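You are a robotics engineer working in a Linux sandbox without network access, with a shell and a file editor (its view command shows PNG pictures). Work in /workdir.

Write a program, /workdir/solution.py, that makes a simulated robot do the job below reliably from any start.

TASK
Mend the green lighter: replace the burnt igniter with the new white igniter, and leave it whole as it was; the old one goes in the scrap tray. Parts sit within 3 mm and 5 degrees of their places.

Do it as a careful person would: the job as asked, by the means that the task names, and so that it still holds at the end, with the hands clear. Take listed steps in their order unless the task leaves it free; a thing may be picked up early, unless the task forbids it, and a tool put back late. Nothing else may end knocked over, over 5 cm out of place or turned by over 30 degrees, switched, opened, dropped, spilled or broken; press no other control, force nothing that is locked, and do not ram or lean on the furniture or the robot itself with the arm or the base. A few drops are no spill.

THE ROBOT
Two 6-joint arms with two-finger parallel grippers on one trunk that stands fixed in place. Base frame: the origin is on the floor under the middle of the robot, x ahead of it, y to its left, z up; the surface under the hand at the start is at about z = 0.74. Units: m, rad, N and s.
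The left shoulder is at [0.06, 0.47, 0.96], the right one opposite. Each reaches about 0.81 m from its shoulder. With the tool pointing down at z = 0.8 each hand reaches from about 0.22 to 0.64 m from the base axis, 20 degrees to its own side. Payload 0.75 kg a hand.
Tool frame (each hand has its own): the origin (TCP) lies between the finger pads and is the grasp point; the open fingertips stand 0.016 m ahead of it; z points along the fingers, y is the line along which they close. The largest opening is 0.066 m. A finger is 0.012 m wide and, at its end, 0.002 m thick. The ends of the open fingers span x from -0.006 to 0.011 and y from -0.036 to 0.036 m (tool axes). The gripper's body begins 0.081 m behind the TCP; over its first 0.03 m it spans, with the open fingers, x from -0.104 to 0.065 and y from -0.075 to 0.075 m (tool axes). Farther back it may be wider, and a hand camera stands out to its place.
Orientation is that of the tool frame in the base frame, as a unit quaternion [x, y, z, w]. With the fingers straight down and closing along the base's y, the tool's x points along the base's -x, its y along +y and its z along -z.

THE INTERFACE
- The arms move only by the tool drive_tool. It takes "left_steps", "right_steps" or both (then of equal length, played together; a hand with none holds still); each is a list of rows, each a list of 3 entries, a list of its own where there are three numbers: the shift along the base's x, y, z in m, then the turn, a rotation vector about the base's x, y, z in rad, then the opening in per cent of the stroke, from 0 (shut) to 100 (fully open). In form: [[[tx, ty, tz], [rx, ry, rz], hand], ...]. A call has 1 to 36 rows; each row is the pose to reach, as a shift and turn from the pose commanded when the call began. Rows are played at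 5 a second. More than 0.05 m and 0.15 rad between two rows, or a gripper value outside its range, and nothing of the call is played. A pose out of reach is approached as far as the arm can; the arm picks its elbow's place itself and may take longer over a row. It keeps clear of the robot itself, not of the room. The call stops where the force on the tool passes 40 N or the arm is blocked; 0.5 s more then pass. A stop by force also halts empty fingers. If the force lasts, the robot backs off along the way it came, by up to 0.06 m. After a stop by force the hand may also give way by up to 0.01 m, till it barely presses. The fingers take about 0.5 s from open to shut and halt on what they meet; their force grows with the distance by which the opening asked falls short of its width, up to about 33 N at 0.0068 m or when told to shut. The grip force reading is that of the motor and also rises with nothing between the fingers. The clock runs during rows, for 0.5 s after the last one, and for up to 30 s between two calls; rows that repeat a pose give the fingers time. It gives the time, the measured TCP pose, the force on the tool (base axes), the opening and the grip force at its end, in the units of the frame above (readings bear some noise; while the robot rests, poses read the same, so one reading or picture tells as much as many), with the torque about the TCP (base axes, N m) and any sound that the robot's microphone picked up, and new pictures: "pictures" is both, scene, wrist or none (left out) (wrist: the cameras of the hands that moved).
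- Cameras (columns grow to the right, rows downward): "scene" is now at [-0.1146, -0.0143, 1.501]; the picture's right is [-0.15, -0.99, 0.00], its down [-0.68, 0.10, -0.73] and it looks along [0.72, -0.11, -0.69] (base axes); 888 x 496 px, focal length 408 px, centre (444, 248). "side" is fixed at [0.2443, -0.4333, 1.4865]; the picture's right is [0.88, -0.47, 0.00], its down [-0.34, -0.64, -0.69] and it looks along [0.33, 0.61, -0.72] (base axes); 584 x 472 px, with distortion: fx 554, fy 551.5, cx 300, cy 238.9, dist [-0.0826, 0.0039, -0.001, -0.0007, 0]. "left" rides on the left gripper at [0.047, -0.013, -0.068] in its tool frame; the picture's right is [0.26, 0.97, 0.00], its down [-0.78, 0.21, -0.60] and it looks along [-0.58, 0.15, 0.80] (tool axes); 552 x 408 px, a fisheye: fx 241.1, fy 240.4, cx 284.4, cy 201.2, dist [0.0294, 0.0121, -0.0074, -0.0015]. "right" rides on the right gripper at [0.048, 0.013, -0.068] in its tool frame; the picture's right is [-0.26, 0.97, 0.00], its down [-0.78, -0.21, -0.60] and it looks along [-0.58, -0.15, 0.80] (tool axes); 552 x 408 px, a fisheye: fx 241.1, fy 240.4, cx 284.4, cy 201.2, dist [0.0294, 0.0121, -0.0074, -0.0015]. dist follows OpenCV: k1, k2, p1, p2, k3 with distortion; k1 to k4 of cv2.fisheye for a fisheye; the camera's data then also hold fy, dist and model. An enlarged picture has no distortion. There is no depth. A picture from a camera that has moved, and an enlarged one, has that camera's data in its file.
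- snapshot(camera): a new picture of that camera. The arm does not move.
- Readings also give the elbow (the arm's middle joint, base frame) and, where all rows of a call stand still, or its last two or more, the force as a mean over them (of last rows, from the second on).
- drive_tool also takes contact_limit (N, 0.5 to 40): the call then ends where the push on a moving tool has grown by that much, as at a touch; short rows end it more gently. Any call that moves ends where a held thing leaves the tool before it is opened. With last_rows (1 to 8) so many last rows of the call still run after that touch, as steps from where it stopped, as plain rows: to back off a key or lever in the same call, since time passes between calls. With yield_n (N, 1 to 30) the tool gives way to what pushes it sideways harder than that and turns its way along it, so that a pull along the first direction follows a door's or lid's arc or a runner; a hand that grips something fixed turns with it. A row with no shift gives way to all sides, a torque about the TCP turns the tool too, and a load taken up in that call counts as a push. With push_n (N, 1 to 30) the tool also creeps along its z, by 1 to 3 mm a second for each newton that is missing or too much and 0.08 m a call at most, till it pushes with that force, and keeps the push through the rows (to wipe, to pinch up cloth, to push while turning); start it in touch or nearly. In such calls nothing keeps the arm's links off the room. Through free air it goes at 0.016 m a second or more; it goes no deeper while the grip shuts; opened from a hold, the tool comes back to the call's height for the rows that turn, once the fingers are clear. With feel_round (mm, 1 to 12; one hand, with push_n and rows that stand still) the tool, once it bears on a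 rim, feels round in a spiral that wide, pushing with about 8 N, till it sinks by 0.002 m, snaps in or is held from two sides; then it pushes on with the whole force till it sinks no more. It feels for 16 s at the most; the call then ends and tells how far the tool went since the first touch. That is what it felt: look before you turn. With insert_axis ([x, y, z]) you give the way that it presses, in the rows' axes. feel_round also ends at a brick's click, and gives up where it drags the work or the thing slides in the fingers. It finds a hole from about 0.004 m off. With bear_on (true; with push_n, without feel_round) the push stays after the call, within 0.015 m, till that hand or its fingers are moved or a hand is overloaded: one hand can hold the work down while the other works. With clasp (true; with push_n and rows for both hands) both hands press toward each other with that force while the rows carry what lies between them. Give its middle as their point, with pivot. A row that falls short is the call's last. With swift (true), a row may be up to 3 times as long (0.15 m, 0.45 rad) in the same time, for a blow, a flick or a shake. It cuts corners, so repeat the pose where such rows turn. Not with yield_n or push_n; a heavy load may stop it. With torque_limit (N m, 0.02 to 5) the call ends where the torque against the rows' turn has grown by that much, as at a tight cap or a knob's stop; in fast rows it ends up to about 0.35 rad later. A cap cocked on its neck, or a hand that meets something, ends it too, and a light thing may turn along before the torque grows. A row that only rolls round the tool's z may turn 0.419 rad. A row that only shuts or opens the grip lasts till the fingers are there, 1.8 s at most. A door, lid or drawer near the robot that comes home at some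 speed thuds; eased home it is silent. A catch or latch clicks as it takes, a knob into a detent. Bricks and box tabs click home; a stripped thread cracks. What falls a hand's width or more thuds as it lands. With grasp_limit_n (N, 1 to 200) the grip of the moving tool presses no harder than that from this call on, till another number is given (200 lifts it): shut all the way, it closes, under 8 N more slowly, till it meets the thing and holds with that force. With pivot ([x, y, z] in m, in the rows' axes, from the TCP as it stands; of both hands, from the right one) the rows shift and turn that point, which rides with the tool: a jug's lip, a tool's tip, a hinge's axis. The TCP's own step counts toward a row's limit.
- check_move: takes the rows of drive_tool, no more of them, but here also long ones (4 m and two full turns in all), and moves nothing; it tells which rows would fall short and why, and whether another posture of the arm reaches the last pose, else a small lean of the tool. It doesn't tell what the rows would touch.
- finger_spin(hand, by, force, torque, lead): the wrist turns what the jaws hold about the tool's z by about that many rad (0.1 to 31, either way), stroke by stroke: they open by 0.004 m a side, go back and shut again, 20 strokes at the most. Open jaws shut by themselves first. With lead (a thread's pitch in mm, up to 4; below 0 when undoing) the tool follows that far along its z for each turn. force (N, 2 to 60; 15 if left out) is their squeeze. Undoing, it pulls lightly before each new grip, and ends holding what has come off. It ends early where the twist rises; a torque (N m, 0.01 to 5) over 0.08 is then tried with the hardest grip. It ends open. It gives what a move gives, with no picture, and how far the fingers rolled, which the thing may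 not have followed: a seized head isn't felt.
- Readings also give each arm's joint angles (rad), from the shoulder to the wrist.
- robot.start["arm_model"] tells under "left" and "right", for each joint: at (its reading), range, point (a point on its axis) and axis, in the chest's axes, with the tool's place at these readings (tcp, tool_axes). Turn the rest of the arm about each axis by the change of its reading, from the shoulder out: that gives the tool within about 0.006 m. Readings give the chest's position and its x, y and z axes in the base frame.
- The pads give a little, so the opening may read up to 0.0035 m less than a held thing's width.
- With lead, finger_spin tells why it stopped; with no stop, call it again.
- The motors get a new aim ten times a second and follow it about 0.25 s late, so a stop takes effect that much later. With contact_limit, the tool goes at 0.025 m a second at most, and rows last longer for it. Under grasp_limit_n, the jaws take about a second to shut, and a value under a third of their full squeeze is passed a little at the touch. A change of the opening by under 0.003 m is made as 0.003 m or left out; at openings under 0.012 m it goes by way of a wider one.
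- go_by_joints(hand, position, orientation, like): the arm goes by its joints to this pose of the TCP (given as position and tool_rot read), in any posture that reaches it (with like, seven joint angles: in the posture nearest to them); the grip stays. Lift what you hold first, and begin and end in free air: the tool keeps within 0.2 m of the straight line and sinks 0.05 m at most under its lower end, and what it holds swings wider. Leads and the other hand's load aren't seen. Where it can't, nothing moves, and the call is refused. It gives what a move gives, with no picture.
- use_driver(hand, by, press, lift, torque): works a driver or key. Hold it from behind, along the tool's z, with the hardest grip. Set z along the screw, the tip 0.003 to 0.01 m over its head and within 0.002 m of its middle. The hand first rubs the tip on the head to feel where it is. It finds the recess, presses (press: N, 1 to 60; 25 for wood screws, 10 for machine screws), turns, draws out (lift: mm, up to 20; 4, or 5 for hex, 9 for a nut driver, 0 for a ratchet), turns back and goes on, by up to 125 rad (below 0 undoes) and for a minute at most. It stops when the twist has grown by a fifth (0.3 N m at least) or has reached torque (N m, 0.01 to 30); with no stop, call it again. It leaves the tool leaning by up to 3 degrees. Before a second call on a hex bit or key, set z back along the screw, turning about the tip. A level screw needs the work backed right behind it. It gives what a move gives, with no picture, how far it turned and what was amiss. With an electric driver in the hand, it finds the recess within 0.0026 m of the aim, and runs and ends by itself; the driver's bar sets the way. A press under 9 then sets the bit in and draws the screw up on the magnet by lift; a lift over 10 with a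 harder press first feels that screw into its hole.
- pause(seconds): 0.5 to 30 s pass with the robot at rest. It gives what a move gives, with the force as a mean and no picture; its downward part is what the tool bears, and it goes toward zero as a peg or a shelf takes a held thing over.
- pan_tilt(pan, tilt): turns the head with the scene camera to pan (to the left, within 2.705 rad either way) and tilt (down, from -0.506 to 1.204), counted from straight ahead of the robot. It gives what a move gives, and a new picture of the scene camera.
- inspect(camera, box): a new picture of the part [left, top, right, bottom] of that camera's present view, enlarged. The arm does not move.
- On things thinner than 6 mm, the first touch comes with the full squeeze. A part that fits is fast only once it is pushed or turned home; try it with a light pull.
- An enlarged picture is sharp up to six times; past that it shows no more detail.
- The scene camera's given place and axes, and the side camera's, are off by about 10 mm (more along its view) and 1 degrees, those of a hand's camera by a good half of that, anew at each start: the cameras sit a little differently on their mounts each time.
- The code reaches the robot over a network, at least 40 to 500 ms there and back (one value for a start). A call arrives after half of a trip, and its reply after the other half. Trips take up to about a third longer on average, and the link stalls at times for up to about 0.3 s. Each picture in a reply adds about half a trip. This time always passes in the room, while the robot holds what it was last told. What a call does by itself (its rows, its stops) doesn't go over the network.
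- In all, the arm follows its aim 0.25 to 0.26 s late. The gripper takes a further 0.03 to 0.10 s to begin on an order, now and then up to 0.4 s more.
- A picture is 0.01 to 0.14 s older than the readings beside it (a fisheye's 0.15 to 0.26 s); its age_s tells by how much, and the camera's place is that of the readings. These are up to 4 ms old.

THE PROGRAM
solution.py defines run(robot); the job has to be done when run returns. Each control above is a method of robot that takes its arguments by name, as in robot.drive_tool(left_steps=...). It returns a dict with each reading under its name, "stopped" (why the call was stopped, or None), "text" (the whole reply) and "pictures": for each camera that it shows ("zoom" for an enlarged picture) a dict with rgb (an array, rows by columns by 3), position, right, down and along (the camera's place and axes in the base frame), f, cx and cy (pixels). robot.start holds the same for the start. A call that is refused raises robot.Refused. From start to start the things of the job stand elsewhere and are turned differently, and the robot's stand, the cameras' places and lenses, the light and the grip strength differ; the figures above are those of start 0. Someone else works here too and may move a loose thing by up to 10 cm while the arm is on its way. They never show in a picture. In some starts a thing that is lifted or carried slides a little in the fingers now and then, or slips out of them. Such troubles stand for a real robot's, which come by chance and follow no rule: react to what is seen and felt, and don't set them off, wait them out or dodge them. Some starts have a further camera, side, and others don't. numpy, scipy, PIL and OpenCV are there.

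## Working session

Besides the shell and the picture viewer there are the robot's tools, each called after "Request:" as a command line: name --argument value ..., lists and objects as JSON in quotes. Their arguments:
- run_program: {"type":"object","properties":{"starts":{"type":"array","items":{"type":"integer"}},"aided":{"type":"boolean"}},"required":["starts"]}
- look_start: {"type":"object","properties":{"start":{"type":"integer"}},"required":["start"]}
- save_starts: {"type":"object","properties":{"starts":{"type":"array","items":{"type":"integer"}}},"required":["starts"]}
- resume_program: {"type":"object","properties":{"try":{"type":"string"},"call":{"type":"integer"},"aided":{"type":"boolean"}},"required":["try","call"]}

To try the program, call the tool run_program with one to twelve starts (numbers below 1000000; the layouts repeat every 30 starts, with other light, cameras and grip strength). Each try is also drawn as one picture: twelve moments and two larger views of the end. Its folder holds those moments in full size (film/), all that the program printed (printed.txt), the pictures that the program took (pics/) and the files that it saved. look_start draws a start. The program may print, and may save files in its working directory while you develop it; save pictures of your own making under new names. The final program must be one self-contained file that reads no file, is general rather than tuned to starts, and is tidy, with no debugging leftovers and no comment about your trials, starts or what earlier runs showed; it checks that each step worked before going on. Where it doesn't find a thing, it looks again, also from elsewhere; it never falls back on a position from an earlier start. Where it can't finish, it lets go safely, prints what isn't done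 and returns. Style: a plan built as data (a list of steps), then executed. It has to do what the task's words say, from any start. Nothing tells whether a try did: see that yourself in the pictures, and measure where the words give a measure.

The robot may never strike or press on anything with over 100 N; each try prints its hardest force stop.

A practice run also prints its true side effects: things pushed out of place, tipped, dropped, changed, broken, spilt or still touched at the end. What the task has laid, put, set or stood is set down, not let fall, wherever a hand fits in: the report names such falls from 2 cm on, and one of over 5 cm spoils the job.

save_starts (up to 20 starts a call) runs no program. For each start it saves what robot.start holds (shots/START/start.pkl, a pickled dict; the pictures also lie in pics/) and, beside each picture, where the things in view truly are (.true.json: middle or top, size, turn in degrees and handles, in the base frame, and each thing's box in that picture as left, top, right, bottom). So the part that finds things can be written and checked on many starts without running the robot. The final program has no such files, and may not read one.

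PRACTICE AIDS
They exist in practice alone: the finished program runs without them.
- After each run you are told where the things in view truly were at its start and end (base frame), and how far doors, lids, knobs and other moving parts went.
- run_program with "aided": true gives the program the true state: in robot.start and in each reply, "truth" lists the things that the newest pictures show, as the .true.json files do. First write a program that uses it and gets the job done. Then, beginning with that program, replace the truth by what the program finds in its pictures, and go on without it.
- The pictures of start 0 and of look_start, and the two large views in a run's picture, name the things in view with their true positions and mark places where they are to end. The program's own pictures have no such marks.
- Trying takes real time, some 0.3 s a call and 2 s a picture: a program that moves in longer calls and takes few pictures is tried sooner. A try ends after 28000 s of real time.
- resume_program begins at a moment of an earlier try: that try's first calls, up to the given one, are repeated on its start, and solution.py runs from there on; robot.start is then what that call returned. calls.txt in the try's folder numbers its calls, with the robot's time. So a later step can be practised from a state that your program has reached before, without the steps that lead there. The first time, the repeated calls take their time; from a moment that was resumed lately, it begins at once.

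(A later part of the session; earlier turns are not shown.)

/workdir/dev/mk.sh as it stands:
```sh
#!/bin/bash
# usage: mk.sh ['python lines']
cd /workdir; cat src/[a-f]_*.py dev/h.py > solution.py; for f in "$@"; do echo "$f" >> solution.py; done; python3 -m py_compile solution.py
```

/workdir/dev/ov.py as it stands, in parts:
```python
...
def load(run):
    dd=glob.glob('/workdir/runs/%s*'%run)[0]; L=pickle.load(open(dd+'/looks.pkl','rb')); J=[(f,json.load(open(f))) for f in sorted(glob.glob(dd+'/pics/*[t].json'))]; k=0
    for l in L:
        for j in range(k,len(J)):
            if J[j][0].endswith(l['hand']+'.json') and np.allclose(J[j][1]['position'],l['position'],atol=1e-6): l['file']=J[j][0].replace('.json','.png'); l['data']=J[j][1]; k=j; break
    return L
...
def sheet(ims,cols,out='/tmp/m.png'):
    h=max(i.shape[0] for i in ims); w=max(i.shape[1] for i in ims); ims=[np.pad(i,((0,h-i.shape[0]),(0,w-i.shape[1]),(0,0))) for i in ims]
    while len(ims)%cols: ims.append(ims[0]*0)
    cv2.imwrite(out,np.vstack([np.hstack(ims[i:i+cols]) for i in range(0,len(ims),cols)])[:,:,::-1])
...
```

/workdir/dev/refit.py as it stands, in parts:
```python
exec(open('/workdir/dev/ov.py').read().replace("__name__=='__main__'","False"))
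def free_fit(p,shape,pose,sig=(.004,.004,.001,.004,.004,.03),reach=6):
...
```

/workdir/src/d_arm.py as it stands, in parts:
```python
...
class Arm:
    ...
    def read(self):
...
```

```bash
cd /workdir; ls runs | tail -7; ls runs/097_start106/pics | tail -30 | head -12; grep -n "snapshot" runs/097_start106/calls.txt | sed -n '/^22[0-9]/p' | head; awk '/=== 3/,/=== 4/' runs/097_start108/log.txt | cut -c1-190 | sed -n 24,62p
```

```text
096_start99
097_start105
097_start106
097_start107
097_start108
097_start109
097_start120
314_right.json
314_right.png
316_scene.json
316_scene.png
318_right.json
318_right.png
320_right.json
320_right.png
322_right.json
322_right.png
325_right.json
325_right.png
222:222 238.2 s snapshot
223:223 238.2 s snapshot
225:225 239.7 s snapshot
227:227 246.1 s snapshot
229:229 252.6 s snapshot
    fit[51] #103 R board r6 ok 1.00 n24 chi0 d[-0.4 0.0 -0.2 -0.0 0.0 0.0] tipd[0.3 0.0 0.1] 
  #104 t122 R n2 tip[347.2 -88.8 776.5] F[1 2 4] w4.9  e[-12 30 -3 86 -4 -90] miss [-1.0 -1.0 -0.5 -0.1 -0.3 0.2] 
  #105 t122 R n2 tip[347.6 -89.5 766.7] F[-6 -5 3] w4.9  e[-12 28 -12 93 -7 -101] miss [-0.6 -1.6 -1.3 -0.3 0.1 -0.2] 
  #106 t124 R n2 tip[348.4 -88.9 763.5] F[-4 -5 4] w4.9  e[-12 28 -10 102 -8 -110] miss [0.2 -1.0 -0.5 -0.3 0.0 -0.1] 
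    fit[52] #107 R lighter r4 ok 1.00 n42 chi0 d[0.3 -0.0 0.2 0.0 -0.0 -0.4] tipd[-0.0 -0.0 -0.2] [357.2 -44.2 740.0][-0.0 -0.0 -2.9]
    fit[53] #107 R board r6 ok 1.00 n20 chi0 d[-0.1 0.0 -0.0 -0.0 -0.0 0.0] tipd[0.0 0.0 0.0] 
  #108 t125 R n2 tip[348.7 -88.1 759.2] F[-4 -5 6] w4.9  e[-12 32 -10 90 -9 -97] miss [0.2 0.8 1.9 0.2 -0.1 0.1] touch
  #109 t126 R n2 tip[349.3 -87.8 758.5] F[-1 0 14] w4.9  e[-9 49 7 85 -5 -97]
  #110 t127 R n2 tip[349.4 -88.0 758.0] F[2 1 15] w4.9  e[-9 54 8 88 -3 -111]
  #111 t128 L n2 tip[360.6 -21.0 760.6] F[4 -8 -10] w49.8  e[-6 -50 5 42 -20 -43]
  #112 t129 R n2 tip[348.9 -88.3 757.2] F[2 2 18] w4.9  e[-10 61 9 88 -2 -111]
  #113 t130 L n2 tip[360.2 -20.6 760.8] F[3 -5 -14] w49.8  e[-7 -54 3 48 -22 -50]
  #114 t131 R n2 tip[348.8 -88.0 757.1] F[4 2 22] w4.9  e[-9 68 9 76 0 -97]
  #115 t132 L n2 tip[359.9 -20.5 761.2] F[4 -9 -16] w49.8  e[-8 -59 1 49 -24 -52]
  #116 t133 R n2 tip[348.8 -87.6 757.2] F[5 3 27] w5.3  e[-10 76 10 73 4 -98]
  #117 t134 L n2 tip[360.3 -20.2 761.4] F[0 -3 -19] w49.8  e[-8 -64 0 54 -24 -52]
  #118 t135 R n2 tip[348.7 -87.5 757.2] F[5 2 30] w4.9  e[-10 84 11 69 5 -95]
  #119 t136 L n2 tip[360.3 -20.2 761.7] F[0 -2 -20] w49.8  e[-8 -70 -1 55 -26 -52]
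  #120 t137 R n2 tip[348.6 -87.7 757.3] F[1 2 29] w5.3  e[-10 89 11 71 7 -105]
  #121 t138 L n2 tip[360.3 -20.4 762.1] F[5 -8 -19] w49.8  e[-8 -75 -2 54 -27 -52]
  #122 t139 R n2 tip[348.7 -87.7 757.2] F[1 0 27] w5.3  e[-10 88 11 71 6 -105]
  #123 t140 L n2 tip[360.5 -20.3 762.5] F[0 -4 -21] w49.8  e[-8 -79 -4 56 -26 -52]
  #124 t141 L n2 tip[360.6 -20.3 762.6] F[1 -3 -21] w49.8  e[-8 -85 -5 59 -26 -54]
  #125 t142 L n2 tip[360.8 -20.4 762.8] F[2 -6 -24] w49.8  e[-8 -91 -7 59 -26 -52]
  #126 t144 L n3 tip[359.5 -20.5 761.2] F[1 -3 -3] w49.8  e[-7 -20 7 48 -15 -50]
   TRUTH white ign [485 284 757] y-90 t0 | red trigg [368 -21 755] y-93 t3 | green cas [367 9 762] y-93 t3 | nose coll [351 -162 752] y86 t92 | scrap tra [485 -135 762] y-90 t0 | green lig [
   force 20
!!! TROUBLE the cover doesn't come off
  #127 t145 R n3 tip[347.7 -87.6 757.6] F[3 2 1] w5.3  e[-11 15 -5 86 4 -107]
  #128 t146 R n5 tip[346.8 -88.3 757.2] F[4 2 -1] w17.1  e[-14 16 -6 100 4 -112]
  #129 t148 R n2 tip[347.1 -87.9 768.3] F[6 6 -5] w17.1  e[-13 -7 -7 81 -2 -87] miss [0.3 0.4 -1.0 0.2 -0.0 -0.0] touch
  #130 t149 R n2 tip[344.7 -85.8 790.3] F[0 0 -6] w17.1  e[-12 -12 -8 84 -1 -93] miss [-2.2 2.5 -2.7 0.1 0.1 0.2] 
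  #131 t150 L n5 tip[358.6 -19.9 761.5] F[1 -2 -2] w61.6  e[-8 -19 7 51 -20 -54]
  #132 t151 L n2 tip[359.5 -20.3 774.2] F[4 -6 -6] w61.6  e[-7 -40 7 42 -18 -37] miss [0.8 -0.3 0.7 -0.2 -0.2 -0.1] touch
  #133 t152 L n2 tip[358.0 -18.2 790.2] F[-2 1 -5] w61.6  e[-8 -44 6 45 -22 -41] miss [-0.6 1.7 -2.8 0.4 0.2 -0.0] 
=== 3 pry the cover off (call 133)
  #134 t155 R n11 tip[333.7 -292.7 917.2] F[8 4 -2] w17.1  e[-12 21 15 42 -22 -63] miss [3.7 7.3 17.2 2.8 -1.9 0.6] 
  #135 t157 L n5 tip[362.4 52.9 855.4] F[8 -9 -4] w65.7  e[-10 -46 38 50 -32 -56] miss [1.7 -2.1 2.4 -0.0 0.1 0.2] 
    fit[54] #136 L board r11 ok 1.00 n78 chi0 d[-0.1 -0.0 -0.1 0.0 0.0 -0.0] tipd[0.1 -0.1 0.1] 
```

```bash
cd /workdir && cat dev/ov.py; head -c 600 runs/097_start106/calls.txt; ls runs/097_start106/pics | wc -l; ls runs/097_start106/pics | head -8
```

```text
"""python3 dev/ov.py run cols scale fit-idx...   (overlay of logged fits -> /tmp/m.png)"""
import sys,glob,json,pickle
for f in sorted(glob.glob('/workdir/src/[a-f]_*.py')): exec(open(f).read())
np.set_printoptions(precision=4, suppress=True, linewidth=170)
def load(run):
    dd=glob.glob('/workdir/runs/%s*'%run)[0]; L=pickle.load(open(dd+'/looks.pkl','rb')); J=[(f,json.load(open(f))) for f in sorted(glob.glob(dd+'/pics/*[t].json'))]; k=0
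    for l in L:
        for j in range(k,len(J)):
            if J[j][0].endswith(l['hand']+'.json') and np.allclose(J[j][1]['position'],l['position'],atol=1e-6): l['file']=J[j][0].replace('.json','.png'); l['data']=J[j][1]; k=j; break
    return L
def pic(l):
    p=Picture(dict(l['data'],rgb=cv2.imread(l['file'])[:,:,::-1])); p.pose=Pose(*l['cam']); p.clear=np.unpackbits(l['clear'])[:p.clear.size].reshape(p.clear.shape); return p
def shape(l): return [Edges(*e) for e in l['shape']]
def draw(p,sets,s=2,crop=True):
    im=cv2.resize(p.rgb.astype(np.uint8),None,fx=s,fy=s,interpolation=cv2.INTER_CUBIC); U=[]
    for shape,pose in sets:
        for e in shape:
            X,sl,off,f=p.measure(e,pose,2); U+=list(p.project(X))
            for u,o,ff in zip(p.project(X),off,f): cv2.circle(im,tuple(np.round(((u+0.5)*s-0.5)*8).astype(int).tolist()),8,(255,255,0) if ff and abs(o)<1 else (255,0,255),-1,cv2.LINE_AA,3)
    if crop and U:
        a=(np.maximum(np.min(U,0)-40,0)*s).astype(int); b=((np.max(U,0)+40)*s).astype(int); im=im[a[1]:b[1],a[0]:b[0]]
    return np.ascontiguousarray(im)
def top(p,pose,x0,x1,y0,y1,z,res):
    X,Y=np.meshgrid(np.arange(x1,x0,-res),np.arange(y1,y0,-res),indexing='ij')
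    uv=p.project(pose(np.stack([X,Y,np.full_like(X,z,dtype=float)],-1)*MM)).astype(np.float32)
    im=cv2.remap(p.rgb,uv[...,0],uv[...,1],cv2.INTER_CUBIC).clip(0,255).astype(np.uint8)
    for y in range(int(np.ceil(y0/10))*10,int(y1)+1,10): c=int((y1-y)/res); cv2.line(im,(c,0),(c,10),(255,255,0),1); cv2.putText(im,str(y),(c+2,22),0,0.4,(255,255,0),1)
    for x in range(int(np.ceil(x0/5))*5,int(x1)+1,5): r=int((x1-x)/res); cv2.line(im,(0,r),(10,r),(255,255,0),1); cv2.putText(im,str(x),(12,r+4),0,0.4,(255,255,0),1)
    return im
def sheet(ims,cols,out='/tmp/m.png'):
    h=max(i.shape[0] for i in ims); w=max(i.shape[1] for i in ims); ims=[np.pad(i,((0,h-i.shape[0]),(0,w-i.shape[1]),(0,0))) for i in ims]
    while len(ims)%cols: ims.append(ims[0]*0)
    cv2.imwrite(out,np.vstack([np.hstack(ims[i:i+cols]) for i in range(0,len(ims),cols)])[:,:,::-1])
if __name__=='__main__' and len(sys.argv)>4:
    L=load(sys.argv[1]); ims=[]
    for i in sys.argv[4:]:
        l=L[int(i.rstrip('f'))]; im=draw(pic(l),[(shape(l),Pose(*l['pose']))],float(sys.argv[3]),not i.endswith('f')); cv2.putText(im,i,(4,14),0,0.5,(0,255,255),1); ims.append(im)
    sheet(ims,int(sys.argv[2]))
1 3.8 s drive_tool
2 7.6 s drive_tool
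3 8.8 s pan_tilt
4 17.7 s drive_tool
5 17.7 s snapshot
6 19.5 s drive_tool
7 19.6 s snapshot
8 23.2 s drive_tool
9 25.2 s drive_tool
10 25.2 s snapshot
11 27.0 s drive_tool
12 27.0 s snapshot
13 28.9 s drive_tool
14 29.0 s snapshot
15 30.8 s drive_tool
16 30.9 s snapshot
17 31.9 s drive_tool
18 32.0 s snapshot
19 33.0 s drive_tool
20 34.0 s drive_tool
21 35.0 s drive_tool
22 35.0 s snapshot
23 36.9 s drive_tool
24 36.9 s snapshot
25 38.0 s drive_tool
26 38.9 s drive_tool
27 40.1 s drive_tool
28 41.6 s drive_tool
29 43.2 s drive_tool
30 44.8 s drive_tool
31198
000_left.json
000_left.png
000_right.json
000_right.png
000_scene.json
000_scene.png
000_side.json
000_side.png
```

```bash
cd /workdir && awk '/=== 3/,/=== 4/' runs/097_start108/log.txt | cut -c1-170 | grep -v "board r" | sed -n '2,14p;54,112p'
```

```text
  #88 t106 R n8 tip[333.3 -287.2 907.4] F[7 3 -3] w41.4  e[-21 7 11 34 -1 -62] miss [3.3 12.8 7.4 3.1 -0.8 0.9] 
  #89 t108 L n4 tip[358.1 56.7 855.2] F[7 -9 -4] w66.1  e[-9 -30 0 33 -6 -37] miss [-0.7 -0.6 2.2 -0.8 -0.3 -0.1] 
    seek lighter 0.98 [354.6 -43.7 740.0][0.0 0.0 -3.7]
    fit[41] #90 L lighter r4 ok 0.99 n183 chi1 d[1.7 1.7 0.0 0.0 0.0 1.0] tipd[-0.3 -0.4 -0.1] [356.0 -42.5 740.0][0.0 0.0 -2.8]
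  #91 t110 L n5 tip[358.8 -20.7 805.3] F[-8 11 1] w66.1  e[-2 0 3 37 -20 -35] miss [-0.0 -0.1 -3.2 0.5 0.4 -0.2] 
    fit[42] #92 L lighter r4 ok 0.99 n183 chi1 d[-0.1 -1.3 0.2 -0.0 -0.0 -0.0] tipd[0.0 0.3 -0.1] [355.9 -43.5 740.0][0.0 -0.0 -2.8]
  #93 t111 L n2 tip[358.8 -23.7 785.1] F[1 0 3] w66.1  e[-5 -7 32 50 -38 -54] miss [0.2 -2.1 0.6 0.3 0.1 -0.0] 
    fit[44] #94 L lighter r4 ok 0.99 n183 chi0 d[-0.1 0.1 -0.2 -0.0 -0.0 -0.1] tipd[0.0 0.0 0.2] [355.6 -43.3 740.0][0.0 -0.0 -3.0]
  #95 t112 L n2 tip[357.5 -20.4 771.2] F[2 -3 3] w66.1  e[-10 -2 23 44 -31 -42] miss [-1.1 1.1 -0.4 0.1 0.1 -0.3] 
  #96 t113 L n2 tip[360.6 -22.0 764.8] F[-1 1 3] w66.1  e[-9 3 8 48 -19 -49] miss [1.9 -0.4 2.3 -0.4 -0.5 0.4] 
  #97 t114 L n2 tip[359.4 -20.6 759.0] F[-2 2 3] w66.1  e[-7 3 4 42 -17 -42] miss [0.7 1.0 0.5 -0.2 -0.1 0.1] 
    fit[46] #98 L lighter r4 ok 0.99 n183 chi0 d[-0.2 -0.2 0.1 -0.0 0.0 -0.0] tipd[0.0 0.1 -0.1] [355.5 -43.5 740.0][-0.0 -0.0 -3.0]
  #99 t116 L n5 tip[359.8 -20.3 758.8] F[-4 4 5] w49.8  e[-7 2 5 43 -19 -43]
  #135 t157 L n5 tip[362.4 52.9 855.4] F[8 -9 -4] w65.7  e[-10 -46 38 50 -32 -56] miss [1.7 -2.1 2.4 -0.0 0.1 0.2] 
    seek lighter 0.98 [359.2 -40.5 740.0][0.0 0.0 -1.2]
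    fit[55] #136 L lighter r4 ok 0.99 n183 chi1 d[-2.5 -0.8 0.1 0.0 0.0 -1.4] tipd[0.4 0.2 -0.1] [357.2 -41.0 740.0][0.0 -0.0 -2.6]
  #137 t159 L n5 tip[357.9 -16.9 804.6] F[-8 10 1] w65.7  e[-2 -2 1 35 -17 -35] miss [-2.1 2.3 -3.9 -0.1 0.1 -0.2] 
    fit[56] #138 L lighter r4 ok 0.99 n183 chi0 d[0.2 -1.0 0.1 -0.0 -0.0 0.0] tipd[-0.0 0.2 -0.1] [357.3 -41.8 740.0][0.0 -0.0 -2.6]
  #139 t160 L n2 tip[359.6 -19.7 785.8] F[-5 8 2] w65.7  e[-2 0 4 39 -28 -36] miss [-0.3 0.1 1.3 0.0 -0.0 -0.3] 
    fit[58] #140 L lighter r4 ok 0.99 n183 chi0 d[-0.3 -0.3 -0.2 -0.0 -0.0 -0.1] tipd[0.0 0.0 0.2] [356.8 -42.0 740.0][-0.0 -0.0 -2.7]
  #141 t161 L n2 tip[359.0 -20.8 771.7] F[0 1 2] w65.7  e[-7 0 20 51 -25 -54] miss [-0.8 -0.6 0.2 0.3 -0.1 0.2] 
  #142 t162 L n2 tip[361.2 -19.2 761.8] F[0 0 3] w65.7  e[-10 -1 20 52 -25 -54] miss [1.4 1.0 -0.8 0.2 -0.1 0.3] 
  #143 t163 L n2 tip[359.6 -18.4 756.6] F[-1 2 3] w65.7  e[-3 -3 19 52 -30 -56] miss [-0.2 1.7 -1.9 0.4 0.3 0.2] 
    fit[60] #144 L lighter r4 ok 0.99 n183 chi0 d[-0.1 -0.1 -0.1 -0.0 0.0 -0.1] tipd[0.0 0.0 0.1] [356.9 -42.1 740.0][-0.0 -0.0 -2.8]
  #145 t165 L n2 tip[360.4 -19.2 770.8] F[5 -6 -6] w65.7  e[-3 -44 19 48 -22 -46] miss [0.5 1.0 -0.7 0.1 -0.1 -0.0] 
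  #146 t166 L n2 tip[359.6 -19.2 759.5] F[-4 4 2] w65.7  e[-3 -6 19 49 -25 -49] miss [-0.3 1.0 -3.0 0.2 0.1 -0.0] 
  #147 t167 L n2 tip[358.7 -19.0 757.0] F[-2 1 4] w65.7  e[-3 -5 20 48 -32 -46] miss [-1.2 1.2 -1.5 0.2 0.3 -0.2] 
    fit[62] #148 L lighter r4 ok 0.99 n183 chi0 d[0.2 0.1 0.1 -0.0 0.0 0.1] tipd[-0.0 0.0 -0.1] [357.2 -42.0 740.0][-0.0 0.0 -2.7]
  #149 t168 L n2 tip[359.1 -17.4 767.3] F[-1 1 -5] w65.7  e[-3 -51 19 53 -28 -54] miss [-0.9 2.7 -4.2 0.7 0.4 0.2] 
  #150 t169 L n2 tip[359.6 -20.6 764.9] F[3 -3 4] w65.7  e[-4 4 9 44 -17 -49] miss [-0.4 -0.5 2.4 -0.5 -0.2 0.2] 
  #151 t170 L n2 tip[359.3 -18.3 756.2] F[-8 10 3] w65.7  e[-9 1 -4 42 -16 -44] miss [-0.7 1.8 -2.3 0.1 0.0 -0.1] 
    fit[64] #152 L lighter r4 ok 0.99 n183 chi0 d[0.2 0.1 0.1 -0.0 0.0 -0.0] tipd[-0.0 0.0 -0.1] [357.4 -41.8 740.0][-0.0 0.0 -2.7]
  #153 t172 L n3 tip[361.3 -20.9 773.7] F[3 -4 -5] w65.7  e[-9 -39 4 45 -21 -46] miss [1.3 -0.9 2.2 -0.2 -0.2 0.1] 
  #154 t173 L n3 tip[358.7 -17.9 761.0] F[0 0 2] w65.7  e[-3 5 6 44 -19 -42] miss [-1.3 2.1 -1.5 0.1 0.1 -0.1] 
  #155 t174 L n2 tip[358.2 -18.2 756.5] F[-8 10 3] w65.7  e[-3 3 -7 39 -24 -34] miss [-1.9 1.7 -2.0 0.2 0.2 -0.3] 
    fit[66] #156 L lighter r4 ok 0.99 n183 chi0 d[-0.7 -0.0 -0.0 0.0 0.0 -0.0] tipd[0.0 -0.0 0.0] [356.6 -41.9 740.0][-0.0 0.0 -2.7]
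  #157 t176 L n5 tip[360.2 -18.5 756.9] F[-4 6 3] w49.8  e[-3 3 -6 45 -21 -43]
  #158 t179 R n11 tip[342.8 -93.6 796.5] F[-5 -6 3] w4.6  e[-13 33 -13 77 -9 -87] miss [-5.2 -8.1 -17.6 -2.4 0.5 0.0] 
    fit[68] #159 R lighter r4 ok 1.00 n44 chi0 d[0.9 -0.8 0.3 0.0 -0.0 -0.2] tipd[-0.5 0.3 -0.2] [357.2 -42.4 740.0][-0.0 0.0 -2.8]
  #160 t180 R n2 tip[349.9 -87.1 789.3] F[-4 -3 3] w4.6  e[-14 30 -8 85 -13 -90] miss [1.5 -1.1 -0.7 -0.2 0.0 0.0] 
    fit[70] #161 R lighter r4 ok 1.00 n54 chi0 d[0.4 -0.7 -0.0 -0.0 -0.0 0.2] tipd[-0.0 0.1 0.0] [357.8 -42.9 740.0][-0.0 0.0 -2.6]
  #162 t181 R n2 tip[350.5 -86.5 776.6] F[1 1 3] w4.6  e[-10 29 3 89 -8 -101] miss [1.8 0.2 -0.4 -0.0 -0.1 -0.5] 
  #163 t182 R n2 tip[349.2 -87.1 768.1] F[1 2 3] w4.6  e[-10 31 -1 84 -5 -98] miss [0.5 -0.5 0.1 0.1 -0.1 -0.3] 
  #164 t183 R n2 tip[348.8 -86.9 763.1] F[-5 -4 3] w4.6  e[-10 28 -7 90 -11 -97] miss [0.0 -0.3 -0.9 -0.2 0.0 0.2] 
    fit[72] #165 R lighter r4 ok 1.00 n39 chi0 d[-0.7 -0.3 0.2 -0.0 -0.0 -0.2] tipd[0.1 0.0 -0.2] [356.9 -43.3 740.0][-0.0 0.0 -2.8]
  #166 t184 R n2 tip[349.8 -85.6 759.2] F[-6 -4 4] w4.6  e[-12 34 -7 88 -9 -99] miss [0.2 1.1 2.1 0.2 -0.2 -0.0] touch
  #167 t186 R n2 tip[350.4 -85.8 758.3] F[-1 -2 16] w4.6  e[-13 51 9 88 -6 -103]
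  #168 t187 R n2 tip[350.4 -86.1 757.7] F[1 -1 16] w4.6  e[-13 56 8 88 -1 -113]
  #169 t188 L n2 tip[361.4 -20.0 759.6] F[-2 -2 -13] w49.8  e[-6 -50 0 48 -32 -43]
  #170 t189 R n2 tip[350.6 -85.6 757.8] F[3 1 18] w4.6  e[-13 63 10 79 0 -104]
  #171 t190 L n2 tip[362.4 -19.7 759.9] F[-2 1 -14] w49.8  e[-4 -55 -1 48 -31 -36]
  #172 t191 R n2 tip[351.0 -85.7 757.6] F[2 -1 27] w4.6  e[-13 71 11 82 3 -113]
  #173 t192 L n2 tip[362.9 -19.7 759.8] F[0 0 -15] w49.8  e[-6 -61 -2 59 -29 -41]
  #174 t193 R n2 tip[350.9 -86.1 757.7] F[2 3 24] w4.6  e[-11 79 11 72 3 -100]
  #175 t194 L n2 tip[363.0 -20.3 760.8] F[-1 0 -16] w49.8  e[-6 -65 -3 56 -29 -40]
  #176 t195 R n2 tip[350.8 -86.3 757.8] F[4 3 28] w4.6  e[-11 86 15 77 -1 -101]
  #177 t196 L n2 tip[363.3 -20.4 761.2] F[0 -1 -20] w49.8  e[-6 -71 -4 57 -29 -39]
  #178 t197 R n2 tip[350.7 -86.5 757.4] F[1 -1 5] w4.9 heard: pop stopped in row 2 (right hand): the force on the tool passed its limit at 40 N (the readings are from aft
  #179 t198 L n2 tip[359.2 -21.9 788.8] F[9 -11 -6] w49.8  e[-1 -38 1 7 -1 -2] miss [-1.3 -2.3 -0.0 -1.3 0.1 -0.4] 
  #180 t200 R n5 tip[350.7 -86.2 757.7] F[2 2 0] w16.7  e[0 1 -1 -4 1 7]
  #181 t201 R n2 tip[348.1 -80.2 765.7] F[2 4 -5] w16.7  e[0 -24 0 -3 3 0] miss [-2.6 6.0 -4.0 1.7 0.3 1.0] touch
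  #182 t202 R n3 tip[347.2 -79.0 787.0] F[-1 0 -6] w17.1  e[1 -31 -6 -11 1 19] miss [-3.5 7.2 -6.0 1.9 0.4 1.8] 
   TRUTH white ign [485 284 757] y-90 t0 | red trigg [371 -21 753] y-94 t0 | green cas [366 7 793] y-94 t3 | nose coll [351 -161 752] y-4 t90 | scrap tra [485 -135 762] y
   force 12
=== 4 put the cover aside (call 182)
```

```bash
cd /workdir && cat > /tmp/v.py <<'EOF'
import sys; sys.argv=['x']
exec(open('/workdir/dev/ov.py').read())
ims=[]
for run,call in (('097_start106',223),('097_start107',342),('097_start109',161),('097_start120',257)):
    L=load(run); ls=[l for l in L if l['n']>call]
    for l in (ls[0],[m for m in ls if m['n']>ls[0]['n']][0]):
        im=cv2.imread(l['file'])[:,:,::-1].copy(); cv2.putText(im,'%s #%d'%(run[-3:],l['n']),(4,14),0,0.5,(0,255,255),1); ims.append(im)
sheet(ims,4)
EOF
python3 /tmp/v.py
```

```text
(no output)
```

View /tmp/m.png

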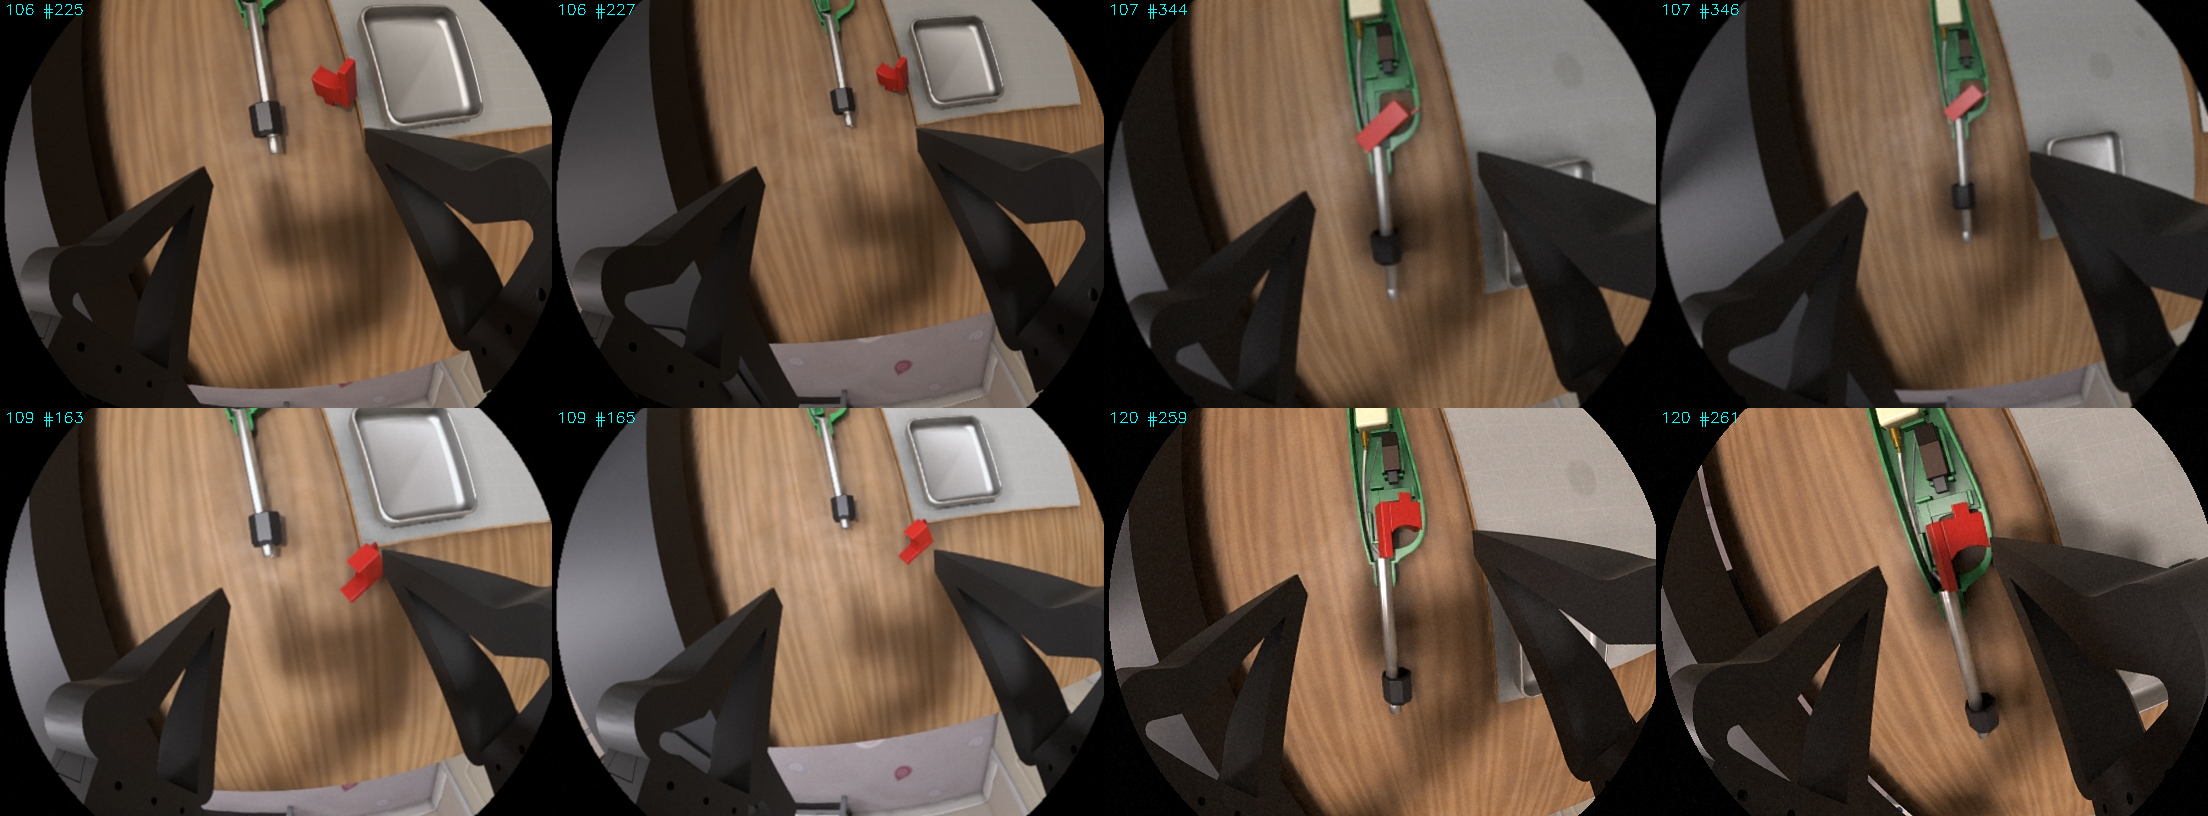

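```bash
cd /workdir && for f in runs/0[6-9]*/printed.txt; do grep -o '3@[0-9]* \(f[0-9]* \)*4@' $f | sed 's/3@[0-9]* //; s/4@//'; done | sort | uniq -c | sort -k1nr; grep -l "cover doesn't come off" runs/*/printed.txt; echo; for f in runs/0[6-9]*/printed.txt; do grep -o ' 2@[0-9]* \(f[0-9]* \)*3@' $f | sed 's/2@[0-9]* //; s/3@//'; done | sort | uniq -c | sort -k2;  echo; for f in runs/0[6-9]*/printed.txt; do grep -o ' 10@[0-9]* \(f[0-9]* \)*11@' $f | sed 's/10@[0-9]* //; s/11@//'; done | sort | uniq -c | sort -k2; echo;  for f in runs/0[6-9]*/printed.txt; do grep -o ' 9@[0-9]* \(f[0-9]* \)*10@' $f | sed 's/9@[0-9]* //; s/10@//'; done | sort | uniq -c | sort -k2
bash dev/mk.sh "LAST=7" "_aside=Job.put_aside; _scrap=Job.scrap; _fitp=Job.fit
def wrap(orig,n):
    def f(s,hand,name,*a):
        if name!='trigger' and not hasattr(s,'d'+name):
            setattr(s,'d'+name,True); print(name)
            try: drops(s,hand,name,n)
            except SystemExit: return
        orig(s,hand,name,*a)
    return f
for k,n in ((4,3),(6,4),(7,4)): PLAN[k]=(PLAN[k][0],wrap(PLAN[k][1],n),*PLAN[k][2:])"; python3 -c "import solution"
```

```text
     30 f6 
     17 f8 
     14 f10 
      4 f12 
      1 f18 
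      1 f20 f12 
      1 f4 
runs/045_start3/printed.txt
runs/045_start5/printed.txt
runs/050_start3/printed.txt
runs/054_start3/printed.txt
runs/054_start7/printed.txt
runs/097_start108/printed.txt

      1  f10 
     12  f12 
     14  f14 
     11  f16 
     11  f18 
      9  f20 
      7  f22 
      3  f24 

      5  f10 
      6  f12 
      6  f14 
      7  f16 
     13  f18 
     10  f20 
      5  f22 
      4  f24 
      1  f8 

     14  f10 
     14  f12 
      3  f14 
      6  f16 
      2  f18 
      1  f20 
      5  f4 
      4  f6 
      8  f8 
```

Request:
run_program --starts '[121,122,123,124,125,126]' --aided true

```text
start 121: the program ran to its end; ended at 535 s after 428 calls; force stops 1, the hardest at 40 N; side effects: gl shell was pushed out of place; picture: runs/098_start121/film.png
truly, at the start (base frame, m): white igniter middle [0.485, 0.284, 0.757], turned -90.0 degrees; red trigger middle [0.575, 0.171, 0.764], turned -90.0 degrees; green case cover middle [0.572, 0.202, 0.771], turned -90.0 degrees; nose collar middle [0.565, 0.116, 0.764], turned 88.0 degrees; scrap tray top [0.485, -0.135, 0.755], turned -90.0 degrees; scrap tray middle [0.485, -0.135, 0.762], turned -90.0 degrees; green lighter middle [0.572, 0.146, 0.76], turned -90.0 degrees; gas lighter board middle [0.555, 0.12, 0.745], turned -90.0 degrees
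truly, at the end (base frame, m): gas tank middle [0.318, 0.07, 0.752], turned -93.0 degrees; white igniter middle [0.387, 0.122, 0.746], turned -134.0 degrees; red trigger middle [0.373, -0.229, 0.747], turned -90.0 degrees; green case cover middle [0.369, 0.201, 0.746], turned -89.0 degrees; nose collar middle [0.304, -0.162, 0.752], turned -3.0 degrees; burnt igniter middle [0.404, -0.04, 0.746], turned 175.0 degrees; scrap tray top [0.485, -0.135, 0.755], turned -90.0 degrees; green lighter middle [0.318, -0.039, 0.749], turned -93.0 degrees; gas lighter board middle [0.555, 0.12, 0.745], turned -90.0 degrees; scrap tray middle [0.485, -0.135, 0.762], turned -90.0 degrees; gas lighter leaflet middle [0.813, 0.086, 0.873], turned -91.0 degrees
cover
drop 0.15 call 136 [362 32 764] y-95 t4
drop 0.14 call 163 [370 44 763] y-94 t8
drop 0.08 call 190 [364 26 759] y-93 t0
burnt
drop 0.79 call 267 [480 -113 761] y-95 t90
drop 0.92 call 290 [476 -129 761] y-95 t90
drop 0.42 call 314 [403 -40 752] y175 t18
  trouble the right hand can't reach there
  trouble the right hand can't reach there
  trouble the right hand can't reach there
  trouble the right hand can't reach there
  trouble the right hand can't reach there
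GAVE UP at call 341
new
drop 0.74 call 365 [443 214 757] y-95 t0
drop 0.38 call 389 [387 122 746] y-134 t90
  trouble the new igniter isn't where it should be
  trouble the new igniter isn't where it should be
  trouble the new igniter isn't where it should be
  trouble the new igniter isn't where it should be
  trouble the new igniter isn't where it should be
GAVE UP at call 428
0@0 1@12 2@38 f20 3@91 f10 4@127 5@216 6@243 7@341 8@428 cpu 42

start 122: the program ran to its end; ended at 587 s after 536 calls; force stops 0; side effects: gl shell was pushed out of place; picture: runs/098_start122/film.png
truly, at the start (base frame, m): white igniter middle [0.485, 0.284, 0.757], turned -90.0 degrees; green case cover middle [0.572, 0.202, 0.771], turned -90.0 degrees; nose collar middle [0.565, 0.116, 0.764], turned 88.0 degrees; scrap tray top [0.485, -0.135, 0.755], turned -90.0 degrees; scrap tray middle [0.485, -0.135, 0.762], turned -90.0 degrees; gas lighter board middle [0.555, 0.12, 0.745], turned -90.0 degrees; green lighter middle [0.572, 0.146, 0.76], turned -90.0 degrees
truly, at the end (base frame, m): gas tank middle [0.32, 0.065, 0.752], turned -93.0 degrees; white igniter middle [0.329, 0.02, 0.755], turned -93.0 degrees; red trigger middle [0.379, -0.228, 0.747], turned -89.0 degrees; green case cover middle [0.367, 0.204, 0.746], turned -92.0 degrees; nose collar middle [0.303, -0.163, 0.752], turned 176.0 degrees; burnt igniter middle [0.403, -0.05, 0.746], turned -143.0 degrees; scrap tray top [0.485, -0.135, 0.755], turned -90.0 degrees; green lighter middle [0.319, -0.044, 0.749], turned -94.0 degrees; scrap tray middle [0.485, -0.135, 0.762], turned -90.0 degrees; gas lighter board middle [0.555, 0.12, 0.745], turned -90.0 degrees
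TROUBLE 1 call 27 a move was stopped: stopped in row 2 (left hand): the held thing left the tool; the commanded pose is now the measured one
cover
drop 0.92 call 154 [378 197 746] y-94 t0
drop 0.11 call 178 [369 37 763] y-93 t4
drop 0.95 call 202 [369 187 753] y-94 t4
burnt
drop 0.09 call 277 [386 7 759] y-94 t1
  trouble the burnt igniter isn't where it should be
  trouble the burnt igniter isn't where it should be
  trouble the burnt igniter isn't where it should be
drop 0.37 call 357 [403 -50 746] y-143 t90
  trouble the right hand can't reach there
  trouble the right hand can't reach there
  trouble the right hand can't reach there
  trouble the right hand can't reach there
  trouble the right hand can't reach there
GAVE UP at call 384
new
drop 0.31 call 410 [397 108 746] y-97 t0
drop 0.77 call 438 [454 227 757] y-85 t0
drop 0.63 call 461 [431 188 757] y-95 t0
drop 0.42 call 484 [409 144 746] y-90 t90
0@0 1@12 2@56 f22 3@111 f8 4@144 5@227 6@254 7@384 8@536 cpu 49

start 123: the program ran to its end; ended at 541 s after 531 calls; force stops 0; side effects: gl shell was pushed out of place; picture: runs/098_start123/film.png
truly, at the start (base frame, m): white igniter middle [0.485, 0.284, 0.757], turned -90.0 degrees; red trigger middle [0.575, 0.171, 0.764], turned -90.0 degrees; green case cover middle [0.572, 0.202, 0.771], turned -90.0 degrees; nose collar middle [0.565, 0.116, 0.764], turned 88.0 degrees; scrap tray top [0.485, -0.135, 0.755], turned -90.0 degrees; scrap tray middle [0.485, -0.135, 0.762], turned -90.0 degrees; gas lighter board middle [0.555, 0.12, 0.745], turned -90.0 degrees; green lighter middle [0.572, 0.146, 0.76], turned -90.0 degrees
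truly, at the end (base frame, m): gas tank middle [0.324, 0.07, 0.752], turned -92.0 degrees; white igniter middle [0.335, 0.025, 0.755], turned -92.0 degrees; red trigger middle [0.362, -0.232, 0.747], turned -90.0 degrees; green case cover middle [0.36, 0.207, 0.746], turned -92.0 degrees; nose collar middle [0.313, -0.157, 0.752], turned -3.0 degrees; burnt igniter middle [0.486, -0.133, 0.761], turned -89.0 degrees; scrap tray top [0.485, -0.135, 0.755], turned -90.0 degrees; green lighter middle [0.326, -0.038, 0.749], turned -92.0 degrees; scrap tray middle [0.485, -0.135, 0.762], turned -90.0 degrees; gas lighter board middle [0.555, 0.12, 0.745], turned -90.0 degrees
cover
drop 0.17 call 141 [369 56 762] y-90 t7
drop 0.01 call 164 [364 20 759] y-91 t0
drop 0.24 call 191 [373 67 761] y-93 t9
burnt
drop 0.48 call 276 [433 -58 757] y-93 t0
drop 0.47 call 299 [429 -58 757] y-93 t0
drop 0.66 call 322 [398 -86 746] y-60 t0
drop 0.52 call 345 [392 -74 746] y-83 t90
TROUBLE 6 call 368 the burnt igniter isn't where it should be
TROUBLE 6 call 377 the burnt igniter isn't where it should be
new
drop 0.79 call 433 [466 218 757] y-94 t180
drop 0.59 call 456 [404 182 746] y-95 t0
drop 0.38 call 479 [393 137 746] y-150 t0
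drop 0.59 call 502 [401 174 746] y-69 t180
0@0 1@12 2@38 f18 3@89 f10 4@132 5@218 6@245 7@409 8@531 cpu 41

start 124: the program ran to its end; ended at 799 s after 558 calls; force stops 0; side effects: gl shell was pushed out of place; picture: runs/098_start124/film.png
truly, at the start (base frame, m): white igniter middle [0.485, 0.284, 0.757], turned -90.0 degrees; red trigger middle [0.575, 0.171, 0.764], turned -90.0 degrees; green case cover middle [0.572, 0.202, 0.771], turned -90.0 degrees; nose collar middle [0.565, 0.116, 0.764], turned 88.0 degrees; scrap tray top [0.485, -0.135, 0.755], turned -90.0 degrees; scrap tray middle [0.485, -0.135, 0.762], turned -90.0 degrees; gas lighter board middle [0.555, 0.12, 0.745], turned -90.0 degrees; green lighter middle [0.572, 0.146, 0.76], turned -90.0 degrees
truly, at the end (base frame, m): gas tank middle [0.342, 0.02, 0.752], turned -97.0 degrees; white igniter middle [0.349, -0.026, 0.755], turned -97.0 degrees; red trigger middle [0.37, -0.221, 0.747], turned -91.0 degrees; green case cover middle [0.36, 0.153, 0.746], turned -90.0 degrees; nose collar middle [0.319, -0.164, 0.752], turned -7.0 degrees; burnt igniter middle [0.345, -0.078, 0.75], turned 61.0 degrees; scrap tray top [0.487, -0.134, 0.755], turned -91.0 degrees; green lighter middle [0.336, -0.088, 0.749], turned -97.0 degrees; scrap tray middle [0.487, -0.134, 0.762], turned -91.0 degrees; gas lighter board middle [0.555, 0.12, 0.745], turned -90.0 degrees
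cover
drop 0.30 call 137 [367 80 760] y-92 t9
drop 0.63 call 160 [377 134 757] y-84 t20
drop 0.20 call 207 [350 8 762] y-98 t9
burnt
drop 0.51 call 283 [411 -72 746] y-78 t0
  trouble the burnt igniter isn't where it should be
  trouble the burnt igniter isn't where it should be
drop 0.08 call 339 [345 -77 750] y61 t43
  trouble the burnt igniter isn't where it should be
  trouble the burnt igniter is out of reach
  trouble the burnt igniter isn't where it should be
  trouble the burnt igniter isn't where it should be
  trouble the burnt igniter can't be made out
GAVE UP at call 389
new
drop 0.26 call 415 [403 49 746] y-143 t90
drop 0.69 call 451 [399 189 746] y-81 t90
  trouble the new igniter isn't where it should be
  trouble the new igniter isn't where it should be
drop 0.87 call 500 [462 238 757] y-97 t90
drop 0.88 call 523 [470 250 757] y-97 t90
0@0 1@12 2@42 f14 3@89 f6 4@128 5@234 6@260 7@389 8@558 cpu 105

start 125: the program ran to its end; ended at 550 s after 477 calls; force stops 0; side effects: gl shell was pushed out of place; picture: runs/098_start125/film.png
truly, at the start (base frame, m): white igniter middle [0.485, 0.284, 0.757], turned -90.0 degrees; red trigger middle [0.575, 0.171, 0.764], turned -90.0 degrees; green case cover middle [0.572, 0.202, 0.771], turned -90.0 degrees; nose collar middle [0.565, 0.116, 0.764], turned 88.0 degrees; scrap tray top [0.485, -0.135, 0.755], turned -90.0 degrees; scrap tray middle [0.485, -0.135, 0.762], turned -90.0 degrees; green lighter middle [0.572, 0.146, 0.76], turned -90.0 degrees; gas lighter board middle [0.555, 0.12, 0.745], turned -90.0 degrees
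truly, at the end (base frame, m): gas tank middle [0.368, -0.024, 0.752], turned -101.0 degrees; white igniter middle [0.485, 0.285, 0.757], turned -90.0 degrees; red trigger middle [0.384, -0.22, 0.747], turned -90.0 degrees; green case cover middle [0.372, 0.141, 0.746], turned -89.0 degrees; nose collar middle [0.334, -0.212, 0.752], turned -8.0 degrees; burnt igniter middle [0.359, -0.061, 0.754], turned 72.0 degrees; scrap tray top [0.485, -0.135, 0.755], turned -90.0 degrees; green lighter middle [0.357, -0.133, 0.749], turned -99.0 degrees; scrap tray middle [0.485, -0.135, 0.762], turned -90.0 degrees; gas lighter board middle [0.555, 0.12, 0.745], turned -90.0 degrees
cover
drop 0.81 call 138 [368 170 758] y-92 t7
drop 0.34 call 185 [378 25 761] y-98 t8
drop 0.71 call 208 [384 85 759] y-99 t8
burnt
drop 0.32 call 318 [413 -96 746] y-98 t0
  trouble the burnt igniter isn't where it should be
  trouble the burnt igniter isn't where it should be
  trouble the burnt igniter isn't where it should be
drop 0.18 call 379 [371 -72 755] y-99 t180
drop 0.30 call 402 [411 -84 746] y-104 t180
  trouble the burnt igniter isn't where it should be
  trouble the burnt igniter isn't where it should be
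  trouble the burnt igniter isn't where it should be
drop 0.02 call 452 [359 -61 754] y72 t49
TROUBLE 6 call 456 the burnt igniter isn't where it should be
TROUBLE 6 call 460 the burnt igniter isn't where it should be
TROUBLE 6 call 464 the burnt igniter isn't where it should be
TROUBLE 6 call 468 the burnt igniter isn't where it should be
TROUBLE 6 call 472 the burnt igniter isn't where it should be
TROUBLE 6 call 476 the burnt igniter isn't where it should be
NOT DONE 6
0@0 1@12 2@38 f20 3@91 f8 4@128 5@265 6@295 cpu 49

start 126: the program ran to its end; ended at 430 s after 386 calls; force stops 0; side effects: gl shell was pushed out of place; picture: runs/098_start126/film.png
truly, at the start (base frame, m): white igniter middle [0.485, 0.284, 0.757], turned -90.0 degrees; red trigger middle [0.575, 0.171, 0.764], turned -90.0 degrees; green case cover middle [0.572, 0.202, 0.771], turned -90.0 degrees; nose collar middle [0.565, 0.116, 0.764], turned 88.0 degrees; scrap tray top [0.485, -0.135, 0.755], turned -90.0 degrees; scrap tray middle [0.485, -0.135, 0.762], turned -90.0 degrees; gas lighter board middle [0.555, 0.12, 0.745], turned -90.0 degrees; green lighter middle [0.572, 0.146, 0.76], turned -90.0 degrees
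truly, at the end (base frame, m): gas tank middle [0.403, -0.042, 0.754], turned -97.0 degrees; white igniter middle [0.485, 0.284, 0.757], turned -90.0 degrees; red trigger middle [0.401, -0.125, 0.754], turned -97.0 degrees; green case cover middle [0.371, -0.028, 0.765], turned -123.0 degrees; nose collar middle [0.375, -0.248, 0.752], turned -9.0 degrees; burnt igniter middle [0.409, -0.088, 0.756], turned -97.0 degrees; scrap tray top [0.493, -0.138, 0.755], turned -92.0 degrees; green lighter middle [0.395, -0.15, 0.749], turned -97.0 degrees; scrap tray middle [0.493, -0.138, 0.762], turned -92.0 degrees; gas lighter board middle [0.556, 0.12, 0.745], turned -90.0 degrees
cover
drop 0.81 call 124 [366 173 758] y-91 t7
drop 0.79 call 166 [367 120 754] y-102 t5
drop 0.19 call 213 [362 -36 758] y-108 t30
TROUBLE 4 call 243 the cover isn't between the jaws
TROUBLE 4 call 289 the cover is out of reach
TROUBLE 4 call 307 the left hand doesn't get to the cover
TROUBLE 4 call 332 the left hand doesn't get to the cover
TROUBLE 4 call 361 the left hand doesn't get to the cover
TROUBLE 4 call 382 the left hand doesn't get to the cover
NOT DONE 4
0@0 1@12 2@38 f12 3@83 f6 4@114 cpu 34
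```

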